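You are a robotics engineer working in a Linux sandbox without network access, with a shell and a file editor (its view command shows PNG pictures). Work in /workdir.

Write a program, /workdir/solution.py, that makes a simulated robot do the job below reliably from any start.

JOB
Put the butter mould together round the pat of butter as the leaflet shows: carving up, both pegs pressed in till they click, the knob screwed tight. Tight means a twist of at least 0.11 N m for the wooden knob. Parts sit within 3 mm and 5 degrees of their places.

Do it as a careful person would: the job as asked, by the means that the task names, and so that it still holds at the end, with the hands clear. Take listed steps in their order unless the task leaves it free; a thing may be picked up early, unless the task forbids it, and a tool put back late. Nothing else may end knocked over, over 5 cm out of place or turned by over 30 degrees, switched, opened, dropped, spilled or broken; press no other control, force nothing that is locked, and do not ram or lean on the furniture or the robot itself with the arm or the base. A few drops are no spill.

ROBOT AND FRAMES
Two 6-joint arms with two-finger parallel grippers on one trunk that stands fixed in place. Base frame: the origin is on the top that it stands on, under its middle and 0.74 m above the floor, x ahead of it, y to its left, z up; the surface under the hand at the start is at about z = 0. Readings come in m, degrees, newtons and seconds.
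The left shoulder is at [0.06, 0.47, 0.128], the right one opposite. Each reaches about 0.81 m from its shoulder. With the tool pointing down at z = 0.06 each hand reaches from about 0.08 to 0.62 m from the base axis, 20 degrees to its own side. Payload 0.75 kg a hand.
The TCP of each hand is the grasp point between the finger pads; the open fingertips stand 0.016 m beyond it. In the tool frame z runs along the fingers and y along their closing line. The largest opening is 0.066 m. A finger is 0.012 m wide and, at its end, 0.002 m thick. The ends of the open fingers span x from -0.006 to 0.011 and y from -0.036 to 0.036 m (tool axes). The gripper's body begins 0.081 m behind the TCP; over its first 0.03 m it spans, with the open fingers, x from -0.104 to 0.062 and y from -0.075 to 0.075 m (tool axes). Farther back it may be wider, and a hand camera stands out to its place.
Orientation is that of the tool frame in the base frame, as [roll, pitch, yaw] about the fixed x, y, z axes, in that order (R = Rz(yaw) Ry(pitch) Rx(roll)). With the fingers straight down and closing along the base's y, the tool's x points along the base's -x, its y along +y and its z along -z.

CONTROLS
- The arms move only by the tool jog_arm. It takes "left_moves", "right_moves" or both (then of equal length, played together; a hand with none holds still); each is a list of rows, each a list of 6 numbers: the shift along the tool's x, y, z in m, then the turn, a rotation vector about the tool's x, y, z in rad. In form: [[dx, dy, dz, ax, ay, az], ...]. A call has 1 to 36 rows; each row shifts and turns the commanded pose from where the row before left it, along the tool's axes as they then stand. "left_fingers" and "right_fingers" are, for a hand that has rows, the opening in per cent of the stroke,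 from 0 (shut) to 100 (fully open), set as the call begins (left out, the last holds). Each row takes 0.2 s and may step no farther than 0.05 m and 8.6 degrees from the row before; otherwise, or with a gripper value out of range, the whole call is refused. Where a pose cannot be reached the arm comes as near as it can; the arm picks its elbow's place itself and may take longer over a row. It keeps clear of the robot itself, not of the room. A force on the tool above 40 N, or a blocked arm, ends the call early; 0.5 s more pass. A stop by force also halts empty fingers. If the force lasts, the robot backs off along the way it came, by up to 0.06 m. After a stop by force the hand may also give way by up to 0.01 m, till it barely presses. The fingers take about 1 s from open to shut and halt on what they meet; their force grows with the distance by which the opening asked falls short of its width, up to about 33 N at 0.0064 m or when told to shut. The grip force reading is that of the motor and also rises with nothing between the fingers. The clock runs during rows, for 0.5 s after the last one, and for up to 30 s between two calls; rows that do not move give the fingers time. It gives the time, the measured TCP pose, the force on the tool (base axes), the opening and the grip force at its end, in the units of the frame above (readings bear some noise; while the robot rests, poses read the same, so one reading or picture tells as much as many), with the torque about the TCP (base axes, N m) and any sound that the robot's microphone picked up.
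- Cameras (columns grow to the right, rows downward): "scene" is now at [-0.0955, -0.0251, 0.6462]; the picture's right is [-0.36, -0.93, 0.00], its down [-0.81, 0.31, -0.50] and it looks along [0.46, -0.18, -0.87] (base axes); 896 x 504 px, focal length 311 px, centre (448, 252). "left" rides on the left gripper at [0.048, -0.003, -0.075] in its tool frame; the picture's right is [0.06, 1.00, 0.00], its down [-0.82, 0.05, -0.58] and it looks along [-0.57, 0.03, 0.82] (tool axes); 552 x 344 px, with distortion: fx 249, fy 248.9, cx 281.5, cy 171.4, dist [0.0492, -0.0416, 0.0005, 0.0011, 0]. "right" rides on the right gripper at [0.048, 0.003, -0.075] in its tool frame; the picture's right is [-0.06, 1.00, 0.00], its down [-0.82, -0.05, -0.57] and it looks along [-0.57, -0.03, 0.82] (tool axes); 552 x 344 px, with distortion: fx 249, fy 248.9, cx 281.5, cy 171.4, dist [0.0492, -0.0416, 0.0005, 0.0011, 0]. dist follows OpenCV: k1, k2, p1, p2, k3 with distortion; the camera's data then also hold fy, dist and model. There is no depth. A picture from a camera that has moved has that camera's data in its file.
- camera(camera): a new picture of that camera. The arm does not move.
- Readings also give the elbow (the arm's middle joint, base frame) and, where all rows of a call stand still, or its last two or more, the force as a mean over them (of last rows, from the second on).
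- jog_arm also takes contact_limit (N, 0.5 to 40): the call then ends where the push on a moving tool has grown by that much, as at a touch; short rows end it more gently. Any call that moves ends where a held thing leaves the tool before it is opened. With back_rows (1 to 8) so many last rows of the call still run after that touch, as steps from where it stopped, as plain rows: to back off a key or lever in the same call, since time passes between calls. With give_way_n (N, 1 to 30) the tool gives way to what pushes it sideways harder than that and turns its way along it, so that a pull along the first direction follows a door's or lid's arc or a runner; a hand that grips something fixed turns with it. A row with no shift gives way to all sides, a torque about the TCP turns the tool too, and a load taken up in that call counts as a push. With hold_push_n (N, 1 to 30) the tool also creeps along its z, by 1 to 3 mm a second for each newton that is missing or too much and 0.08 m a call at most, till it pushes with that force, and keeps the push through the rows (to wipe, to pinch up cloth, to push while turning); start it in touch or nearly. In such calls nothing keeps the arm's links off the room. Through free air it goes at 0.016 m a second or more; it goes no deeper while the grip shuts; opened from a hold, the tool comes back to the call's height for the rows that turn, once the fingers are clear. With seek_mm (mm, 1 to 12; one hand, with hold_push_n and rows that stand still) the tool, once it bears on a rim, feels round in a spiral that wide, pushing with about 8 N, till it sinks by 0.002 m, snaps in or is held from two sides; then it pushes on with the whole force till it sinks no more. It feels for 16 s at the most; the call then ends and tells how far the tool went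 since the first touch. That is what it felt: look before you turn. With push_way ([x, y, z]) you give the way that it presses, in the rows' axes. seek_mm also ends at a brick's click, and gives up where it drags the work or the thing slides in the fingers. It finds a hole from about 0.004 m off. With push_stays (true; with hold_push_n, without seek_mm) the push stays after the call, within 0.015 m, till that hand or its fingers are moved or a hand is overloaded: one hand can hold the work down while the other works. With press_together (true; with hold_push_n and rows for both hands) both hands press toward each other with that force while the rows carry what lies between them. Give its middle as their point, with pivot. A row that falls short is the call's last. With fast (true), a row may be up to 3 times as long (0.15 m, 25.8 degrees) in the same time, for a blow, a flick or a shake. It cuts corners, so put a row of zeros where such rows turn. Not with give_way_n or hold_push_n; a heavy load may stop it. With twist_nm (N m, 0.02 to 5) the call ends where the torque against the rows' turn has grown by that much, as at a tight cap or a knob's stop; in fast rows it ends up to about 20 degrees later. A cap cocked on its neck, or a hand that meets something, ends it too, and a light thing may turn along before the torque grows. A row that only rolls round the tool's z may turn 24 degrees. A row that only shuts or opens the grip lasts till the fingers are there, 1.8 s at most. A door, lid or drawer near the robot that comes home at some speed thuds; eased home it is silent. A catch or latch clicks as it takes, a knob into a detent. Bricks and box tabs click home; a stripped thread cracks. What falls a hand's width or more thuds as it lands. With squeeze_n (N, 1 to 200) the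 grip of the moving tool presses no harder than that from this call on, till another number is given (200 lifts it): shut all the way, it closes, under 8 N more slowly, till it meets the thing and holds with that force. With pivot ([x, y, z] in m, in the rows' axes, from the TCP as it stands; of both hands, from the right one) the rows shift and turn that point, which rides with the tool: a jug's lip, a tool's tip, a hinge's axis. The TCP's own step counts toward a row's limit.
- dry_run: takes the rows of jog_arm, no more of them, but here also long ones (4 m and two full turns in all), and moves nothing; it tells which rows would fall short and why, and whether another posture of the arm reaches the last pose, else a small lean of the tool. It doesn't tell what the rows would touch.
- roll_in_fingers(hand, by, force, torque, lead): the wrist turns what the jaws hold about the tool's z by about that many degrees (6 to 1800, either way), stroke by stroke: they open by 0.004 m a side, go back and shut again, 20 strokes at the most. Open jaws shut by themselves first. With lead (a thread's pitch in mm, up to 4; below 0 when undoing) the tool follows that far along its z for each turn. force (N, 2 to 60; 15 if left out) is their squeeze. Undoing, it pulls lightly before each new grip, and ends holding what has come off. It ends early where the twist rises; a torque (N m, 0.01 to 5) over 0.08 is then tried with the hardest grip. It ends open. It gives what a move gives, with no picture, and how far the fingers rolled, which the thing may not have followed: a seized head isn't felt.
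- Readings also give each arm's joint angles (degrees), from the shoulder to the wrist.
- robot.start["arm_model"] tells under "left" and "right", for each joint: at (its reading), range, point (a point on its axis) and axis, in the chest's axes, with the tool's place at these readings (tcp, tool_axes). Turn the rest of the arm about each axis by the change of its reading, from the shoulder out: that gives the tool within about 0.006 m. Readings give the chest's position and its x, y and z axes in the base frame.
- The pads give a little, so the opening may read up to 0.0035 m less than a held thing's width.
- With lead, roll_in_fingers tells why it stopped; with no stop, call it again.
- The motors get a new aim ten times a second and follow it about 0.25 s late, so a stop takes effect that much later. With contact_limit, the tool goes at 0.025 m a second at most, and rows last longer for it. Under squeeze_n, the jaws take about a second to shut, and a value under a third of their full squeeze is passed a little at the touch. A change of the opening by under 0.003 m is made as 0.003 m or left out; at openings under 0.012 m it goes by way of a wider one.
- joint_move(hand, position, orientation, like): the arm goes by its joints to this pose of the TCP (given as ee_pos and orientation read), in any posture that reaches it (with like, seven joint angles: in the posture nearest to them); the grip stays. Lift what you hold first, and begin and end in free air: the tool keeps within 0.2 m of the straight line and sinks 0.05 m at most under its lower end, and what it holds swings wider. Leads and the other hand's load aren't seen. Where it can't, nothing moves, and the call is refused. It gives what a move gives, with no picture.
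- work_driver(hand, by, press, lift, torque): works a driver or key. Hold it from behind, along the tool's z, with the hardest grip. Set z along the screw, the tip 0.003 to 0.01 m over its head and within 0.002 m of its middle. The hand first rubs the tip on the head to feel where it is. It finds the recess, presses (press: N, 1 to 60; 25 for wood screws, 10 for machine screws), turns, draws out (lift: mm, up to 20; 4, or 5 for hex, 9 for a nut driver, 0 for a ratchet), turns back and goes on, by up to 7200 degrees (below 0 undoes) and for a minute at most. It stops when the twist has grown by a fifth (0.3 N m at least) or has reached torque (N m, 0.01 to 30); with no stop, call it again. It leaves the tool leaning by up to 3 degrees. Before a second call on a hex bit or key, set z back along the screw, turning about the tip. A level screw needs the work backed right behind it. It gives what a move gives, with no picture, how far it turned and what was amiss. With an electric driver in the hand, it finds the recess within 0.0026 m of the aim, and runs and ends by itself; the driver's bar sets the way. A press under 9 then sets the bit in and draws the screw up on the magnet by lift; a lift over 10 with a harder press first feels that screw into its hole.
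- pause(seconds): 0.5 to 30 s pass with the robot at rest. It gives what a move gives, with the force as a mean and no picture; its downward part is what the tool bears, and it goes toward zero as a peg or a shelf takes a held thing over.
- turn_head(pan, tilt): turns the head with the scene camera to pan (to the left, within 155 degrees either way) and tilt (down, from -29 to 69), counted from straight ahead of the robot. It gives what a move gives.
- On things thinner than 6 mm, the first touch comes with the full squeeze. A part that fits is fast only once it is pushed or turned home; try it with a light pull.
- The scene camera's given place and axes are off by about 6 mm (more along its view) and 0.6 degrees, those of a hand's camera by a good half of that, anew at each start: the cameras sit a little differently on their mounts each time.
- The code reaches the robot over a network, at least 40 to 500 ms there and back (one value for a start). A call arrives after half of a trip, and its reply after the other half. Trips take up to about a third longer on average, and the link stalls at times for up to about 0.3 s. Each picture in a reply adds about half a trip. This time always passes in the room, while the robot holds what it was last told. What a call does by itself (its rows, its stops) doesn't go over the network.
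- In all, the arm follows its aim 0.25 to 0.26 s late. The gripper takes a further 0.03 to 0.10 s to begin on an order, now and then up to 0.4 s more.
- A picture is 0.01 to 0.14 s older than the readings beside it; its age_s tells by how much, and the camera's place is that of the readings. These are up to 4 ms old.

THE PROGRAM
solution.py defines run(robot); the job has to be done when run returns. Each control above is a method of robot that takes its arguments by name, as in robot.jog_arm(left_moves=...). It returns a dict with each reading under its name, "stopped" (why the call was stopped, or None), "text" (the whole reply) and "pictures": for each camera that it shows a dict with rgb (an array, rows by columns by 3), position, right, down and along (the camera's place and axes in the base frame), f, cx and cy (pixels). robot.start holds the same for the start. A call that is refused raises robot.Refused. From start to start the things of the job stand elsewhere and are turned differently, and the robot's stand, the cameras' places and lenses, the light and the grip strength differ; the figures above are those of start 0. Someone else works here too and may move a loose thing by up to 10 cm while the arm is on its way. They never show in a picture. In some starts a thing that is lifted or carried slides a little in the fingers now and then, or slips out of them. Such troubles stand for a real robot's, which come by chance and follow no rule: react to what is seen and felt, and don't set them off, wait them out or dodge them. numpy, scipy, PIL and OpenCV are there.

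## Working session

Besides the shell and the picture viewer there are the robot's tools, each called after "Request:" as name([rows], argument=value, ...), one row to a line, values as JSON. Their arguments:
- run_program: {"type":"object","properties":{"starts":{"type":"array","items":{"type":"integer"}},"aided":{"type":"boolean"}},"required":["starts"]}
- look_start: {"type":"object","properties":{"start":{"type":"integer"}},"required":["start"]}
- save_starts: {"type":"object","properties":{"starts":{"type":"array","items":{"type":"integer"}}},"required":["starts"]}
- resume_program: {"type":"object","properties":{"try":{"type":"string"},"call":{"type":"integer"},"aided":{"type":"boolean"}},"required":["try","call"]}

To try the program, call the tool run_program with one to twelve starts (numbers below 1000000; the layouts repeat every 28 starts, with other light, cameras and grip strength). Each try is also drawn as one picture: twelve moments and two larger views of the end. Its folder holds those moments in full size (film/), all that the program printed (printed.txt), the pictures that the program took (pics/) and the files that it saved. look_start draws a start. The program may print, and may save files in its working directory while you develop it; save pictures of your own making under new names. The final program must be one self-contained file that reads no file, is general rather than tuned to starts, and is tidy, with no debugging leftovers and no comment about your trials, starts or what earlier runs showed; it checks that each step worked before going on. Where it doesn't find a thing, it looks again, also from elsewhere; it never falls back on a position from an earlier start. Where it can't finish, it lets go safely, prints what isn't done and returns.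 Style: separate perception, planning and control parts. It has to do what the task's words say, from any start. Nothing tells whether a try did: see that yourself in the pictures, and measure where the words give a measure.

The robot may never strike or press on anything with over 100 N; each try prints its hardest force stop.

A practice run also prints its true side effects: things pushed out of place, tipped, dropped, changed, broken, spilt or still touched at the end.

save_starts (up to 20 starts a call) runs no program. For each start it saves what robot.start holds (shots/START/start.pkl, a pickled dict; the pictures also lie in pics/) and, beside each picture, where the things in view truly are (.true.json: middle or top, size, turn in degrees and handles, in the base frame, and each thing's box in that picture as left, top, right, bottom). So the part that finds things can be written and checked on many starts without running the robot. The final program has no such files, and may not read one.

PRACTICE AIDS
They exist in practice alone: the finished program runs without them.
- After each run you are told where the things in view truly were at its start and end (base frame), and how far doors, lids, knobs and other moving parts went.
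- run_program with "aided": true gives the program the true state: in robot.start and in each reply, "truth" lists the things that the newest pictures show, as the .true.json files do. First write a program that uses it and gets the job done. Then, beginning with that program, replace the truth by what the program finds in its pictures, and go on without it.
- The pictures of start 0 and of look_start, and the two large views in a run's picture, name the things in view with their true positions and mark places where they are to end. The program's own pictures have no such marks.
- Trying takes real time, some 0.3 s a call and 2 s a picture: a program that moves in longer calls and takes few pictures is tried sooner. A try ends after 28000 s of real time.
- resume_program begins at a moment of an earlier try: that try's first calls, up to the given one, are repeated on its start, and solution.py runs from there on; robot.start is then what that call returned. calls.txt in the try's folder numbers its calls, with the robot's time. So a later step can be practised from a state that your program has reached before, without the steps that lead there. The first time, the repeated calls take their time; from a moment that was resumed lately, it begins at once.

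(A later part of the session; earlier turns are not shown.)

Request:
run_program(starts=[152,153,154,155,156,157,158,159,160,161,162,163])

```text
start 152: the program ran to its end; ended at 1440 s after 772 calls; force stops 0; side effects: none; picture: runs/059_start152/film.png
truly, at the start (base frame, m): butter mould base middle [0.257, 0.079, 0.022], turned -73.0 degrees; carved print block middle [0.224, 0.434, 0.018], turned -88.0 degrees; butter pat middle [0.33, 0.29, 0.034], turned -90.0 degrees; grooved side board middle [0.373, -0.145, 0.052], turned -90.0 degrees; grooved side board middle [0.437, -0.145, 0.052], turned -90.0 degrees; end board middle [0.245, -0.071, 0.043], turned -90.0 degrees; end board middle [0.245, -0.119, 0.043], turned -90.0 degrees; clamp yoke middle [0.144, -0.188, 0.023], turned 59.0 degrees; clamp yoke middle [0.164, -0.293, 0.023], turned -21.0 degrees; press plate middle [0.433, 0.214, 0.022], turned 73.0 degrees; locking peg middle [0.415, 0.118, 0.06], turned -90.0 degrees; locking peg middle [0.415, 0.062, 0.06], turned -90.0 degrees; wooden knob middle [0.409, 0.429, 0.028], turned 48.0 degrees; work board middle [0.33, 0.09, 0.024], turned -90.0 degrees; butter mould leaflet middle [0.599, 0.349, 0.133], turned -91.0 degrees
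truly, at the end (base frame, m): butter mould base middle [0.259, 0.077, 0.022], turned -73.0 degrees; butter pat middle [0.258, 0.074, 0.06], turned 107.0 degrees; grooved side board middle [0.224, 0.066, 0.058], turned -74.0 degrees; grooved side board middle [0.294, 0.087, 0.058], turned 107.0 degrees; end board middle [0.243, 0.128, 0.063], turned 107.0 degrees; end board middle [0.275, 0.025, 0.063], turned -73.0 degrees; clamp yoke middle [0.238, 0.147, 0.083], turned 106.0 degrees; clamp yoke middle [0.28, 0.007, 0.083], turned -73.0 degrees; press plate middle [0.259, 0.077, 0.09], turned 105.0 degrees; locking peg middle [0.238, 0.147, 0.068], turned -142.0 degrees; locking peg middle [0.28, 0.007, 0.068], turned -104.0 degrees; wooden knob middle [0.259, 0.077, 0.11], turned -46.0 degrees; butter mould leaflet middle [0.599, 0.349, 0.133], turned -91.0 degrees
Mishap: the butter is not where it was.
ALL DONE
[last call 772 real 1399]

start 153: the program ran to its end; ended at 1277 s after 726 calls; force stops 0; side effects: none; picture: runs/059_start153/film.png
truly, at the start (base frame, m): butter mould base middle [0.315, 0.003, 0.022], turned 1.0 degrees; carved print block middle [0.212, 0.2, 0.016], turned -166.0 degrees; butter pat middle [0.343, 0.12, 0.033], turned 5.0 degrees; grooved side board middle [0.423, -0.245, 0.052], turned -90.0 degrees; grooved side board middle [0.487, -0.245, 0.052], turned -90.0 degrees; end board middle [0.295, -0.171, 0.043], turned -90.0 degrees; end board middle [0.295, -0.219, 0.043], turned -90.0 degrees; clamp yoke middle [0.221, -0.369, 0.023], turned -12.0 degrees; clamp yoke middle [0.184, -0.177, 0.023], turned -111.0 degrees; press plate middle [0.48, 0.19, 0.022], turned -90.0 degrees; locking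 peg middle [0.465, 0.018, 0.06], turned -90.0 degrees; locking peg middle [0.465, -0.038, 0.06], turned -90.0 degrees; wooden knob middle [0.307, 0.252, 0.028], turned -147.0 degrees; work board middle [0.38, -0.01, 0.024], turned -90.0 degrees; butter mould leaflet middle [0.645, 0.26, 0.133], turned -90.0 degrees
truly, at the end (base frame, m): butter mould base middle [0.314, 0.003, 0.022], turned 1.0 degrees; grooved side board middle [0.314, 0.039, 0.058], turned -180.0 degrees; grooved side board middle [0.314, -0.033, 0.058], turned 0.0 degrees; end board middle [0.368, 0.003, 0.063], turned 1.0 degrees; end board middle [0.26, 0.003, 0.063], turned 0.0 degrees; clamp yoke middle [0.387, 0.003, 0.083], turned -180.0 degrees; clamp yoke middle [0.241, 0.002, 0.083], turned -180.0 degrees; press plate middle [0.314, 0.003, 0.09], turned -1.0 degrees; locking peg middle [0.387, 0.004, 0.068], turned -91.0 degrees; locking peg middle [0.241, 0.002, 0.068], turned -67.0 degrees; wooden knob middle [0.314, 0.003, 0.11], turned 98.0 degrees; butter mould leaflet middle [0.645, 0.26, 0.133], turned -90.0 degrees
ALL DONE
[last call 726 real 1316]

start 154: the program ran to its end; ended at 1343 s after 739 calls; force stops 0; side effects: none; picture: runs/059_start154/film.png
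truly, at the start (base frame, m): butter mould base middle [0.265, -0.06, 0.022], turned -90.0 degrees; carved print block middle [0.178, 0.197, 0.018], turned -161.0 degrees; butter pat middle [0.33, 0.14, 0.034], turned -90.0 degrees; grooved side board middle [0.373, -0.295, 0.052], turned -90.0 degrees; grooved side board middle [0.437, -0.295, 0.052], turned -90.0 degrees; end board middle [0.245, -0.221, 0.043], turned -90.0 degrees; end board middle [0.245, -0.269, 0.043], turned -90.0 degrees; clamp yoke middle [0.187, -0.33, 0.023], turned -77.0 degrees; clamp yoke middle [0.225, -0.478, 0.023], turned -49.0 degrees; press plate middle [0.437, 0.077, 0.022], turned 85.0 degrees; locking peg middle [0.415, -0.032, 0.06], turned -90.0 degrees; locking peg middle [0.415, -0.088, 0.06], turned -90.0 degrees; wooden knob middle [0.351, 0.243, 0.028], turned 51.0 degrees; work board middle [0.33, -0.06, 0.024], turned -90.0 degrees; butter mould leaflet middle [0.603, 0.192, 0.133], turned -91.0 degrees
truly, at the end (base frame, m): butter mould base middle [0.263, -0.055, 0.022], turned -90.0 degrees; grooved side board middle [0.227, -0.055, 0.058], turned -90.0 degrees; grooved side board middle [0.299, -0.055, 0.058], turned 90.0 degrees; end board middle [0.263, -0.001, 0.063], turned -90.0 degrees; end board middle [0.263, -0.11, 0.063], turned -90.0 degrees; clamp yoke middle [0.263, -0.128, 0.083], turned -90.0 degrees; clamp yoke middle [0.263, 0.018, 0.083], turned -90.0 degrees; press plate middle [0.263, -0.056, 0.09], turned 88.0 degrees; locking peg middle [0.263, 0.017, 0.068], turned -99.0 degrees; locking peg middle [0.263, -0.128, 0.068], turned -100.0 degrees; wooden knob middle [0.263, -0.056, 0.11], turned -78.0 degrees; butter mould leaflet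 middle [0.603, 0.192, 0.133], turned -91.0 degrees
ALL DONE
[last call 739 real 1355]

start 155: the program ran to its end; ended at 1656 s after 754 calls; force stops 0; side effects: none; picture: runs/059_start155/film.png
truly, at the start (base frame, m): butter mould base middle [0.31, -0.045, 0.022], turned -90.0 degrees; carved print block middle [0.233, 0.231, 0.018], turned -121.0 degrees; butter pat middle [0.377, 0.155, 0.034], turned -90.0 degrees; grooved side board middle [0.417, -0.28, 0.052], turned -90.0 degrees; grooved side board middle [0.481, -0.281, 0.052], turned -90.0 degrees; end board middle [0.29, -0.206, 0.043], turned -90.0 degrees; end board middle [0.289, -0.254, 0.043], turned -90.0 degrees; clamp yoke middle [0.195, -0.366, 0.023], turned -115.0 degrees; clamp yoke middle [0.169, -0.111, 0.008], turned -48.0 degrees; press plate middle [0.473, 0.119, 0.022], turned 127.0 degrees; locking peg middle [0.461, -0.018, 0.06], turned -90.0 degrees; locking peg middle [0.46, -0.074, 0.06], turned -90.0 degrees; wooden knob middle [0.337, 0.245, 0.028], turned -94.0 degrees; work board middle [0.375, -0.045, 0.024], turned -90.0 degrees; butter mould leaflet middle [0.645, 0.21, 0.133], turned -90.0 degrees
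truly, at the end (base frame, m): butter mould base middle [0.31, -0.046, 0.022], turned -90.0 degrees; grooved side board middle [0.274, -0.045, 0.058], turned -91.0 degrees; grooved side board middle [0.346, -0.046, 0.058], turned 89.0 degrees; end board middle [0.31, 0.009, 0.063], turned -91.0 degrees; end board middle [0.309, -0.1, 0.063], turned -91.0 degrees; clamp yoke middle [0.309, -0.118, 0.083], turned -91.0 degrees; clamp yoke middle [0.311, 0.027, 0.083], turned 89.0 degrees; press plate middle [0.31, -0.046, 0.09], turned 88.0 degrees; locking peg middle [0.31, 0.027, 0.068], turned -79.0 degrees; locking peg middle [0.309, -0.119, 0.068], turned -76.0 degrees; wooden knob middle [0.31, -0.046, 0.11], turned 93.0 degrees
Mishap: the butter does not sit in its place.
ALL DONE
[last call 754 real 1448]

start 156: the program ran to its end; ended at 1409 s after 725 calls; force stops 0; side effects: none; picture: runs/059_start156/film.png
truly, at the start (base frame, m): butter mould base middle [0.31, -0.045, 0.022], turned -91.0 degrees; carved print block middle [0.238, 0.222, 0.018], turned 101.0 degrees; butter pat middle [0.385, 0.132, 0.034], turned -78.0 degrees; grooved side board middle [0.416, -0.281, 0.052], turned -91.0 degrees; grooved side board middle [0.48, -0.281, 0.052], turned -91.0 degrees; end board middle [0.289, -0.205, 0.043], turned -91.0 degrees; end board middle [0.288, -0.253, 0.043], turned -91.0 degrees; clamp yoke middle [0.202, -0.313, 0.023], turned 92.0 degrees; clamp yoke middle [0.194, -0.136, 0.023], turned 142.0 degrees; press plate middle [0.477, 0.154, 0.022], turned -91.0 degrees; locking peg middle [0.461, -0.018, 0.06], turned -91.0 degrees; locking peg middle [0.46, -0.074, 0.06], turned -91.0 degrees; wooden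 knob middle [0.443, 0.323, 0.028], turned -24.0 degrees; work board middle [0.375, -0.045, 0.024], turned -91.0 degrees; butter mould leaflet middle [0.645, 0.21, 0.133], turned -90.0 degrees
truly, at the end (base frame, m): butter mould base middle [0.311, -0.046, 0.022], turned -91.0 degrees; grooved side board middle [0.275, -0.046, 0.058], turned -91.0 degrees; grooved side board middle [0.347, -0.047, 0.058], turned 89.0 degrees; end board middle [0.312, 0.008, 0.063], turned -90.0 degrees; end board middle [0.309, -0.101, 0.063], turned -91.0 degrees; clamp yoke middle [0.312, 0.027, 0.083], turned -91.0 degrees; clamp yoke middle [0.309, -0.119, 0.083], turned 89.0 degrees; press plate middle [0.311, -0.047, 0.09], turned 87.0 degrees; locking peg middle [0.312, 0.027, 0.068], turned -80.0 degrees; locking peg middle [0.31, -0.119, 0.068], turned -78.0 degrees; wooden knob middle [0.311, -0.047, 0.11], turned -175.0 degrees
ALL DONE
[last call 725 real 1362]

start 157: the program ran to its end; ended at 1696 s after 780 calls; force stops 0; side effects: none; picture: runs/059_start157/film.png
truly, at the start (base frame, m): butter mould base middle [0.315, 0.083, 0.022], turned 18.0 degrees; carved print block middle [0.11, 0.188, 0.006], turned 23.0 degrees; butter pat middle [0.38, 0.24, 0.034], turned -90.0 degrees; grooved side board middle [0.423, -0.195, 0.052], turned -90.0 degrees; grooved side board middle [0.487, -0.195, 0.052], turned -90.0 degrees; end board middle [0.295, -0.121, 0.043], turned -90.0 degrees; end board middle [0.295, -0.169, 0.043], turned -90.0 degrees; clamp yoke middle [0.193, -0.228, 0.023], turned 124.0 degrees; clamp yoke middle [0.25, -0.344, 0.023], turned 171.0 degrees; press plate middle [0.48, 0.24, 0.022], turned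 -90.0 degrees; locking peg middle [0.465, 0.068, 0.06], turned -90.0 degrees; locking peg middle [0.465, 0.012, 0.06], turned -90.0 degrees; wooden knob middle [0.371, 0.35, 0.028], turned -117.0 degrees; work board middle [0.38, 0.04, 0.024], turned -90.0 degrees; butter mould leaflet middle [0.645, 0.31, 0.133], turned -90.0 degrees
truly, at the end (base frame, m): butter mould base middle [0.314, 0.082, 0.022], turned 19.0 degrees; grooved side board middle [0.326, 0.048, 0.058], turned 18.0 degrees; grooved side board middle [0.303, 0.116, 0.058], turned -162.0 degrees; end board middle [0.366, 0.099, 0.063], turned -161.0 degrees; end board middle [0.263, 0.065, 0.063], turned 19.0 degrees; clamp yoke middle [0.245, 0.059, 0.083], turned -162.0 degrees; clamp yoke middle [0.383, 0.105, 0.083], turned -162.0 degrees; press plate middle [0.314, 0.082, 0.09], turned 17.0 degrees; locking peg middle [0.245, 0.058, 0.068], turned -114.0 degrees; locking peg middle [0.383, 0.105, 0.068], turned -111.0 degrees; wooden knob middle [0.314, 0.082, 0.11], turned 104.0 degrees; butter mould leaflet middle [0.645, 0.31, 0.133], turned -90.0 degrees
Mishap: the left arm was stopped: stopped in row 6 (left hand): the held thing left the tool; the commanded pose is now the measured one.
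Mishap: something is in the way of the right arm.
ALL DONE
[last call 780 real 1471]

start 158: the program ran to its end; ended at 1396 s after 737 calls; force stops 0; side effects: none; picture: runs/059_start158/film.png
truly, at the start (base frame, m): butter mould base middle [0.265, -0.01, 0.022], turned -90.0 degrees; carved print block middle [0.152, 0.213, 0.014], turned -49.0 degrees; butter pat middle [0.279, 0.206, 0.034], turned -4.0 degrees; grooved side board middle [0.373, -0.245, 0.052], turned -90.0 degrees; grooved side board middle [0.437, -0.245, 0.052], turned -90.0 degrees; end board middle [0.245, -0.171, 0.043], turned -90.0 degrees; end board middle [0.245, -0.219, 0.043], turned -90.0 degrees; clamp yoke middle [0.142, -0.297, 0.008], turned -166.0 degrees; clamp yoke middle [0.243, -0.365, 0.029], turned 151.0 degrees; press plate middle [0.433, 0.149, 0.022], turned 179.0 degrees; locking peg middle [0.415, 0.018, 0.06], turned -90.0 degrees; locking peg middle [0.415, -0.038, 0.06], turned -90.0 degrees; wooden knob middle [0.279, 0.336, 0.028], turned -173.0 degrees; work board middle [0.33, -0.01, 0.024], turned -90.0 degrees; butter mould leaflet middle [0.595, 0.26, 0.133], turned -90.0 degrees
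truly, at the end (base frame, m): butter mould base middle [0.264, -0.009, 0.022], turned -90.0 degrees; grooved side board middle [0.228, -0.008, 0.058], turned -91.0 degrees; grooved side board middle [0.3, -0.009, 0.058], turned 89.0 degrees; end board middle [0.264, 0.046, 0.063], turned -91.0 degrees; end board middle [0.264, -0.063, 0.063], turned -91.0 degrees; clamp yoke middle [0.265, 0.064, 0.083], turned 89.0 degrees; clamp yoke middle [0.263, -0.082, 0.083], turned 89.0 degrees; press plate middle [0.264, -0.008, 0.09], turned 88.0 degrees; locking peg middle [0.264, 0.065, 0.068], turned -101.0 degrees; locking peg middle [0.263, -0.082, 0.068], turned -100.0 degrees; wooden knob middle [0.264, -0.008, 0.11], turned 74.0 degrees; butter mould leaflet middle [0.606, 0.248, 0.133], turned -88.0 degrees
Mishap: the left arm was stopped: stopped in row 9 (left hand): the held thing left the tool; the commanded pose is now the measured one.
ALL DONE
[last call 737 real 1439]

start 159: the program ran to its end; ended at 1362 s after 750 calls; force stops 0; side effects: none; picture: runs/059_start159/film.png
truly, at the start (base frame, m): butter mould base middle [0.265, -0.06, 0.022], turned -90.0 degrees; carved print block middle [0.119, 0.071, 0.006], turned 3.0 degrees; butter pat middle [0.334, 0.159, 0.034], turned 180.0 degrees; grooved side board middle [0.373, -0.295, 0.052], turned -90.0 degrees; grooved side board middle [0.437, -0.295, 0.052], turned -90.0 degrees; end board middle [0.245, -0.221, 0.043], turned -90.0 degrees; end board middle [0.245, -0.269, 0.043], turned -90.0 degrees; clamp yoke middle [0.229, -0.434, 0.029], turned 102.0 degrees; clamp yoke middle [0.143, -0.323, 0.017], turned 153.0 degrees; press plate middle [0.403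, 0.065, 0.022], turned 32.0 degrees; locking peg middle [0.415, -0.032, 0.06], turned -90.0 degrees; locking peg middle [0.415, -0.088, 0.06], turned -90.0 degrees; wooden knob middle [0.367, 0.314, 0.028], turned 160.0 degrees; work board middle [0.33, -0.06, 0.024], turned -90.0 degrees; butter mould leaflet middle [0.595, 0.21, 0.133], turned -90.0 degrees
truly, at the end (base frame, m): butter mould base middle [0.262, -0.053, 0.022], turned -90.0 degrees; grooved side board middle [0.226, -0.053, 0.058], turned -91.0 degrees; grooved side board middle [0.298, -0.053, 0.058], turned 89.0 degrees; end board middle [0.263, 0.001, 0.063], turned -91.0 degrees; end board middle [0.262, -0.107, 0.063], turned -91.0 degrees; clamp yoke middle [0.261, -0.126, 0.083], turned 89.0 degrees; clamp yoke middle [0.263, 0.02, 0.083], turned 89.0 degrees; press plate middle [0.262, -0.054, 0.09], turned 88.0 degrees; locking peg middle [0.262, 0.02, 0.068], turned -79.0 degrees; locking peg middle [0.262, -0.126, 0.068], turned -100.0 degrees; wooden knob middle [0.262, -0.054, 0.11], turned 29.0 degrees; butter mould leaflet middle [0.595, 0.21, 0.133], turned -90.0 degrees
ALL DONE
[last call 750 real 1379]

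start 160: the program ran to its end; ended at 1362 s after 752 calls; force stops 0; side effects: none; picture: runs/059_start160/film.png
truly, at the start (base frame, m): butter mould base middle [0.286, -0.052, 0.022], turned -48.0 degrees; carved print block middle [0.246, 0.267, 0.018], turned -70.0 degrees; butter pat middle [0.366, 0.125, 0.034], turned -92.0 degrees; grooved side board middle [0.396, -0.312, 0.052], turned -92.0 degrees; grooved side board middle [0.46, -0.314, 0.052], turned -92.0 degrees; end board middle [0.27, -0.234, 0.043], turned -92.0 degrees; end board middle [0.269, -0.282, 0.043], turned -92.0 degrees; clamp yoke middle [0.147, -0.302, 0.008], turned -48.0 degrees; clamp yoke middle [0.225, -0.459, 0.023], turned -165.0 degrees; press plate middle [0.463, 0.136, 0.022], turned -151.0 degrees; locking peg middle [0.446, -0.05, 0.06], turned -92.0 degrees; locking peg middle [0.444, -0.106, 0.06], turned -92.0 degrees; wooden knob middle [0.335, 0.313, 0.028], turned -165.0 degrees; work board middle [0.36, -0.075, 0.024], turned -92.0 degrees; butter mould leaflet middle [0.645, 0.21, 0.133], turned -90.0 degrees
truly, at the end (base frame, m): butter mould base middle [0.286, -0.052, 0.022], turned -49.0 degrees; grooved side board middle [0.259, -0.076, 0.058], turned -49.0 degrees; grooved side board middle [0.313, -0.029, 0.058], turned 131.0 degrees; end board middle [0.251, -0.011, 0.063], turned -49.0 degrees; end board middle [0.321, -0.094, 0.063], turned -49.0 degrees; clamp yoke middle [0.238, 0.003, 0.083], turned 131.0 degrees; clamp yoke middle [0.333, -0.108, 0.083], turned -49.0 degrees; press plate middle [0.286, -0.053, 0.09], turned 130.0 degrees; locking peg middle [0.238, 0.002, 0.068], turned -98.0 degrees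; locking peg middle [0.334, -0.108, 0.068], turned -118.0 degrees; wooden knob middle [0.286, -0.053, 0.11], turned 62.0 degrees
Mishap: the knob is not where it was.
ALL DONE
[last call 752 real 1341]

start 161: the program ran to its end; ended at 1307 s after 685 calls; force stops 0; side effects: none; picture: runs/059_start161/film.png
truly, at the start (base frame, m): butter mould base middle [0.265, -0.01, 0.022], turned -90.0 degrees; carved print block middle [0.1, 0.004, 0.006], turned 99.0 degrees; butter pat middle [0.301, 0.176, 0.034], turned -107.0 degrees; grooved side board middle [0.373, -0.245, 0.052], turned -90.0 degrees; grooved side board middle [0.437, -0.245, 0.052], turned -90.0 degrees; end board middle [0.245, -0.171, 0.043], turned -90.0 degrees; end board middle [0.245, -0.219, 0.043], turned -90.0 degrees; clamp yoke middle [0.25, -0.344, 0.029], turned -44.0 degrees; clamp yoke middle [0.174, -0.382, 0.023], turned -169.0 degrees; press plate middle [0.434, 0.121, 0.022], turned 119.0 degrees; locking peg middle [0.415, 0.018, 0.06], turned -90.0 degrees; locking peg middle [0.415, -0.038, 0.06], turned -90.0 degrees; wooden knob middle [0.339, 0.366, 0.028], turned -52.0 degrees; work board middle [0.33, -0.01, 0.024], turned -90.0 degrees; butter mould leaflet middle [0.595, 0.26, 0.133], turned -90.0 degrees
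truly, at the end (base frame, m): butter mould base middle [0.268, -0.007, 0.022], turned -89.0 degrees; grooved side board middle [0.232, -0.007, 0.058], turned -90.0 degrees; grooved side board middle [0.304, -0.006, 0.058], turned 90.0 degrees; end board middle [0.268, 0.048, 0.063], turned -90.0 degrees; end board middle [0.268, -0.061, 0.063], turned -90.0 degrees; clamp yoke middle [0.268, -0.08, 0.083], turned -90.0 degrees; clamp yoke middle [0.268, 0.066, 0.083], turned -90.0 degrees; press plate middle [0.268, -0.007, 0.09], turned 89.0 degrees; locking peg middle [0.267, 0.067, 0.068], turned -102.0 degrees; locking peg middle [0.269, -0.08, 0.068], turned -78.0 degrees; wooden knob middle [0.268, -0.007, 0.11], turned -163.0 degrees; butter mould leaflet middle [0.595, 0.26, 0.133], turned -90.0 degrees
ALL DONE
[last call 685 real 1298]

start 162: the program ran to its end; ended at 1459 s after 802 calls; force stops 0; side effects: none; picture: runs/059_start162/film.png
truly, at the start (base frame, m): butter mould base middle [0.312, -0.037, 0.022], turned 93.0 degrees; carved print block middle [0.201, 0.162, 0.012], turned -91.0 degrees; butter pat middle [0.364, 0.155, 0.034], turned -68.0 degrees; grooved side board middle [0.423, -0.295, 0.052], turned -90.0 degrees; grooved side board middle [0.487, -0.295, 0.052], turned -90.0 degrees; end board middle [0.295, -0.221, 0.043], turned -90.0 degrees; end board middle [0.295, -0.269, 0.043], turned -90.0 degrees; clamp yoke middle [0.202, -0.217, 0.017], turned 164.0 degrees; clamp yoke middle [0.214, -0.451, 0.008], turned -158.0 degrees; press plate middle [0.48, 0.14, 0.022], turned -90.0 degrees; locking peg middle [0.465, -0.032, 0.06], turned -90.0 degrees; locking peg middle [0.465, -0.088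, 0.06], turned -90.0 degrees; wooden knob middle [0.306, 0.327, 0.028], turned 86.0 degrees; work board middle [0.38, -0.06, 0.024], turned -90.0 degrees; butter mould leaflet middle [0.645, 0.21, 0.133], turned -90.0 degrees
truly, at the end (base frame, m): butter mould base middle [0.312, -0.035, 0.022], turned 93.0 degrees; grooved side board middle [0.276, -0.037, 0.058], turned -87.0 degrees; grooved side board middle [0.348, -0.034, 0.058], turned 93.0 degrees; end board middle [0.309, 0.019, 0.063], turned -87.0 degrees; end board middle [0.314, -0.09, 0.063], turned -87.0 degrees; clamp yoke middle [0.315, -0.108, 0.083], turned 93.0 degrees; clamp yoke middle [0.308, 0.037, 0.083], turned -87.0 degrees; press plate middle [0.312, -0.036, 0.09], turned 92.0 degrees; locking peg middle [0.308, 0.037, 0.068], turned -73.0 degrees; locking peg middle [0.316, -0.108, 0.068], turned -73.0 degrees; wooden knob middle [0.312, -0.036, 0.11], turned -85.0 degrees
Mishap: the right arm was stopped: stopped in row 6 (right hand): the held thing left the tool; the commanded pose is now the measured one.
ALL DONE
[last call 802 real 1467]

start 163: the program ran to its end; ended at 1480 s after 754 calls; force stops 0; side effects: none; picture: runs/059_start163/film.png
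truly, at the start (base frame, m): butter mould base middle [0.306, -0.104, 0.022], turned 169.0 degrees; carved print block middle [0.254, 0.173, 0.018], turned -46.0 degrees; butter pat middle [0.38, 0.14, 0.034], turned -90.0 degrees; grooved side board middle [0.423, -0.295, 0.052], turned -90.0 degrees; grooved side board middle [0.487, -0.295, 0.052], turned -90.0 degrees; end board middle [0.295, -0.221, 0.043], turned -90.0 degrees; end board middle [0.295, -0.269, 0.043], turned -90.0 degrees; clamp yoke middle [0.224, -0.368, 0.023], turned -72.0 degrees; clamp yoke middle [0.279, -0.477, 0.023], turned 163.0 degrees; press plate middle [0.484, 0.09, 0.022], turned -101.0 degrees; locking peg middle [0.465, -0.032, 0.06], turned -90.0 degrees; locking peg middle [0.465, -0.088, 0.06], turned -90.0 degrees; wooden knob middle [0.318, 0.347, 0.028], turned 161.0 degrees; work board middle [0.38, -0.06, 0.024], turned -90.0 degrees; butter mould leaflet middle [0.645, 0.21, 0.133], turned -90.0 degrees
truly, at the end (base frame, m): butter mould base middle [0.303, -0.098, 0.022], turned 168.0 degrees; grooved side board middle [0.311, -0.063, 0.058], turned 167.0 degrees; grooved side board middle [0.296, -0.134, 0.058], turned -13.0 degrees; end board middle [0.356, -0.111, 0.063], turned -12.0 degrees; end board middle [0.25, -0.087, 0.063], turned -12.0 degrees; clamp yoke middle [0.232, -0.083, 0.083], turned -13.0 degrees; clamp yoke middle [0.374, -0.114, 0.083], turned -13.0 degrees; press plate middle [0.303, -0.099, 0.09], turned 166.0 degrees; locking peg middle [0.374, -0.114, 0.068], turned -59.0 degrees; locking peg middle [0.232, -0.083, 0.068], turned -59.0 degrees; wooden knob middle [0.303, -0.099, 0.11], turned -12.0 degrees
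ALL DONE
[last call 754 real 1394]
```

```bash
cd /workdir; grep -H "SEATED butter" runs/05[89]*/dbg.txt | sed 's/runs.//;s/.dbg.txt//'; for s in 157 158; do grep -nE "MISHAP|EVENT|ROUTE|FOUND|SEATED" runs/059_start$s/dbg.txt; done; ls runs/059_start152 | head -30
```

```text
058_start140:118 SEATED butter [-0.4   0.81  0.01  0.07  0.09  0.63] [0.7  1.33 0.11]
058_start141:125 SEATED butter [-0.62  1.12  0.13  0.21  0.02  0.05] [0.64 1.16 0.25]
058_start142:129 SEATED butter [ 1.    0.26 -0.12  0.04 -0.05  0.13] [1.06 0.36 0.18]
058_start143:129 SEATED butter [ 0.45  2.41  0.18  0.33 -0.08  0.12] [0.51 2.51 0.41]
058_start143:133 SEATED butter [ 0.6   2.34  0.16  0.52 -0.03  0.21] [0.7  2.51 0.44]
058_start143:174 SEATED butter [-0.33  1.3   0.14  0.25 -0.15  0.39] [0.51 1.62 0.38]
058_start144:118 SEATED butter [-0.64  1.51 -0.1   0.04 -0.04 -0.25] [0.76 1.71 0.15]
058_start145:140 SEATED butter [-1.58 -0.64 -0.14 -0.    0.    0.2 ] [1.67 0.8  0.14]
058_start146:142 SEATED butter [-0.88  0.95  0.16  0.18  0.12  0.01] [0.88 0.95 0.34]
058_start147:132 SEATED butter [-0.84 -0.07  0.15  0.03  0.06  0.2 ] [0.93 0.23 0.22]
058_start148:138 SEATED butter [-0.7   0.5   0.46  0.26  0.06  0.17] [0.78 0.65 0.63]
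058_start149:116 SEATED butter [-0.49  1.29  0.25  0.3  -0.08 -0.05] [0.51 1.33 0.46]
058_start150:127 SEATED butter [-0.78  0.75  0.13  0.39  0.02 -0.02] [0.79 0.77 0.33]
058_start151:122 SEATED butter [ 0.85  0.82  0.15  0.28  0.04 -0.01] [0.86 0.83 0.31]
059_start152:145 SEATED butter [-2.6   0.47  0.29  1.15 -0.08 -0.14] [2.66 0.58 0.9 ]
059_start152:149 SEATED butter [-2.34  0.56  0.16  0.65  0.11 -0.3 ] [2.48 0.8  0.56]
059_start153:127 SEATED butter [-0.48  1.76  0.63 -0.48 -0.51  0.25] [0.6  1.97 1.28]
059_start154:122 SEATED butter [0.48 0.62 0.16 0.13 0.03 0.12] [0.54 0.72 0.24]
059_start155:126 SEATED butter [ 3.32 -0.98  0.09 -0.09 -0.38 -0.5 ] [3.55 1.38 0.45]
059_start155:130 SEATED butter [ 3.35 -1.32  0.09  0.28 -0.42 -0.38] [3.53 1.63 0.57]
059_start155:170 SEATED butter [-0.11  0.19  0.15  0.3  -0.03 -0.03] [0.12 0.21 0.31]
059_start156:138 SEATED butter [ 0.1   1.96  0.36  0.62 -0.05  0.16] [0.18 2.09 0.69]
059_start157:161 SEATED butter [-0.65 -0.98 -0.03  0.3   0.1   0.35] [0.82 1.27 0.25]
059_start158:122 SEATED butter [ 2.24  2.19  0.26 -0.26 -0.38  0.34] [2.4  2.47 0.69]
059_start159:125 SEATED butter [ 0.08  1.04  0.12  0.23  0.03 -0.4 ] [0.27 1.37 0.26]
059_start160:124 SEATED butter [ 0.13  1.84  0.75 -0.13 -0.33  0.27] [0.26 2.06 1.09]
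059_start161:135 SEATED butter [-0.33  0.37  0.11  0.11  0.02 -0.04] [0.35 0.4  0.18]
059_start162:139 SEATED butter [ 0.27  2.3  -0.02  0.03 -0.12  0.16] [0.34 2.43 0.14]
059_start163:153 SEATED butter [ 0.62  0.58 -0.03  0.21  0.08 -0.08] [0.66 0.65 0.2 ]
49:46 ROUTE block 1.84 left -1.00 False
59:59 EVENT jog_arm stopped in row 6 (left hand): the held thing left the tool; the commanded pose is now the measured one None
60:60 MISHAP the left arm was stopped: stopped in row 6 (left hand): the held thing left the tool; the commanded pose is now the measured one
121:85 FOUND block 0.8 [112.26 184.78   9.63] [0.   0.01 1.  ]
122:85 ROUTE block 2.48 left -1.00 False
167:124 SEATED block [ 0.1   0.58 -1.26 -0.1   0.03  0.07] [0.13 0.64 1.34]
178:130 ROUTE butter 0.52 left -1.00 False
208:161 SEATED butter [-0.65 -0.98 -0.03  0.3   0.1   0.35] [0.82 1.27 0.25]
218:167 ROUTE side 1.79 right -0.98 False
261:204 SEATED side [-0.59 -0.19 -0.01 -0.1  -0.09 -0.29] [0.62 0.64 0.16]
270:210 ROUTE side 16.18 right -0.64 False
296:235 MISHAP something is in the way of the right arm
297:238 ROUTE side 16.69 right -0.72 left -0.87 False
342:281 SEATED side [ 0.09  0.81 -0.25  0.07 -0.11 -0.12] [0.1  1.   0.42]
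351:287 ROUTE end 0.9 right -0.98 False
408:335 SEATED end [-0.18  0.72 -0.76  0.19 -0.33  0.59] [0.54 0.76 0.9 ]
417:341 ROUTE end 3.49 right -0.77 False
461:380 SEATED end [-0.13  1.35 -0.15  0.05 -0.28  0.45] [0.4  1.38 0.2 ]
470:386 ROUTE yoke 2.23 right -0.98 False
533:435 SEATED yoke [ 0.01 -0.78  0.12  0.02  0.78  0.03] [0.04 0.78 0.24]
541:441 ROUTE yoke 10.13 right -1.00 True
560:466 ROUTE yoke 1.72 left -1.00 False
622:514 SEATED yoke [-0.24  0.6   0.26 -0.05 -0.42 -0.22] [0.45 0.63 0.36]
629:520 ROUTE peg 0.72 left -0.94 False
670:564 EVENT jog_arm None snap
675:567 SEATED peg [ 0.27  1.52  0.51  0.03  0.24 -0.  ] [0.27 1.52 0.55]
682:573 ROUTE peg 1.21 left -0.87 False
721:615 EVENT jog_arm None snap
726:618 SEATED peg [-1.32  0.79  1.12  0.46 -0.27  0.02] [1.33 0.79 1.2 ]
733:624 ROUTE plate 3.54 left -1.00 False
776:662 SEATED plate [-0.4   0.19  3.15  0.36  0.09  0.06] [0.43 0.24 3.41]
782:668 ROUTE knob 0.14 left -1.00 False
832:764 EVENT jog_arm stopped in row 8 (left hand): the torque grew by the amount asked; the commanded pose is now the measured one None
839:775 SEATED knob [-0.32  0.39 -1.4  -0.5   0.74  0.58] [0.47 0.55 1.67]
53:52 ROUTE block 1.54 left -1.00 False
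95:88 SEATED block [-0.41  0.14  0.11 -0.    0.02 -0.16] [0.5  0.28 0.13]
106:94 ROUTE butter 0.32 left -1.00 False
133:122 SEATED butter [ 2.24  2.19  0.26 -0.26 -0.38  0.34] [2.4  2.47 0.69]
143:128 ROUTE side 0.7 right -1.00 False
187:166 SEATED side [ 2.16 -2.62  1.14 -0.04 -0.14 -0.28] [2.19 3.06 1.36]
192:170 SEATED side [ 0.58 -0.12  0.44 -0.14  0.28  0.1 ] [0.59 0.27 0.9 ]
201:176 ROUTE side 1.34 right -0.98 False
243:212 SEATED side [ 0.23 -0.08 -0.05 -0.2  -0.02 -0.21] [0.25 0.41 0.1 ]
252:218 ROUTE end 0.64 right -1.00 False
295:256 SEATED end [ 0.16 -0.72 -0.47 -0.39  1.8   0.12] [0.24 0.73 0.83]
304:262 ROUTE end 1.2 right -0.98 False
344:297 SEATED end [-0.36 -0.08 -0.48 -0.88  0.19 -0.33] [0.56 0.1  1.03]
353:303 ROUTE yoke 1.87 right -1.00 False
415:351 SEATED yoke [-0.5   0.77 -0.22  0.06  0.65  0.02] [0.52 0.77 0.36]
423:357 ROUTE yoke 20.71 right 0.00 left -0.98 False
495:424 SEATED yoke [-0.21 -0.44  0.06 -0.3  -0.05 -0.05] [0.25 0.45 0.34]
502:430 ROUTE peg 0.75 right -0.94 False
540:471 EVENT jog_arm None snap
545:474 SEATED peg [-0.8   1.23  0.86 -0.9   0.04 -0.2 ] [0.83 1.27 1.  ]
552:480 ROUTE peg 0.75 left -0.94 False
600:529 EVENT jog_arm None snap
605:532 SEATED peg [ 1.44  1.05  0.69 -0.44  0.79 -0.07] [1.46 1.07 0.86]
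612:538 ROUTE plate 3.84 left -1.00 False
622:551 EVENT jog_arm stopped in row 9 (left hand): the held thing left the tool; the commanded pose is now the measured one thud
623:552 MISHAP the left arm was stopped: stopped in row 9 (left hand): the held thing left the tool; the commanded pose is now the measured one
649:579 FOUND plate 0.84 [423.38 142.92  25.96] [-0.  0.  1.]
650:579 ROUTE plate 3.29 left -1.00 False
692:616 SEATED plate [-1.3   0.42  2.66 -0.12 -0.25 -0.04] [1.31 0.45 2.93]
698:623 ROUTE knob 0.2 left -1.00 False
749:721 EVENT jog_arm stopped in row 4 (right hand): the torque grew by the amount asked; the commanded pose is now the measured one None
756:732 SEATED knob [ 0.04  0.65 -2.14 -0.34  0.26  0.11] [0.07 0.68 2.27]
calls.txt
ck_cal.pkl
ck_last.pkl
ck_s1.pkl
ck_s10.pkl
ck_s11.pkl
ck_s12.pkl
ck_s2.pkl
ck_s3.pkl
ck_s4.pkl
ck_s5.pkl
ck_s6.pkl
ck_s7.pkl
ck_s8.pkl
ck_s9.pkl
dbg.txt
film
film.png
log.pkl
pics
printed.txt
solution.py
```

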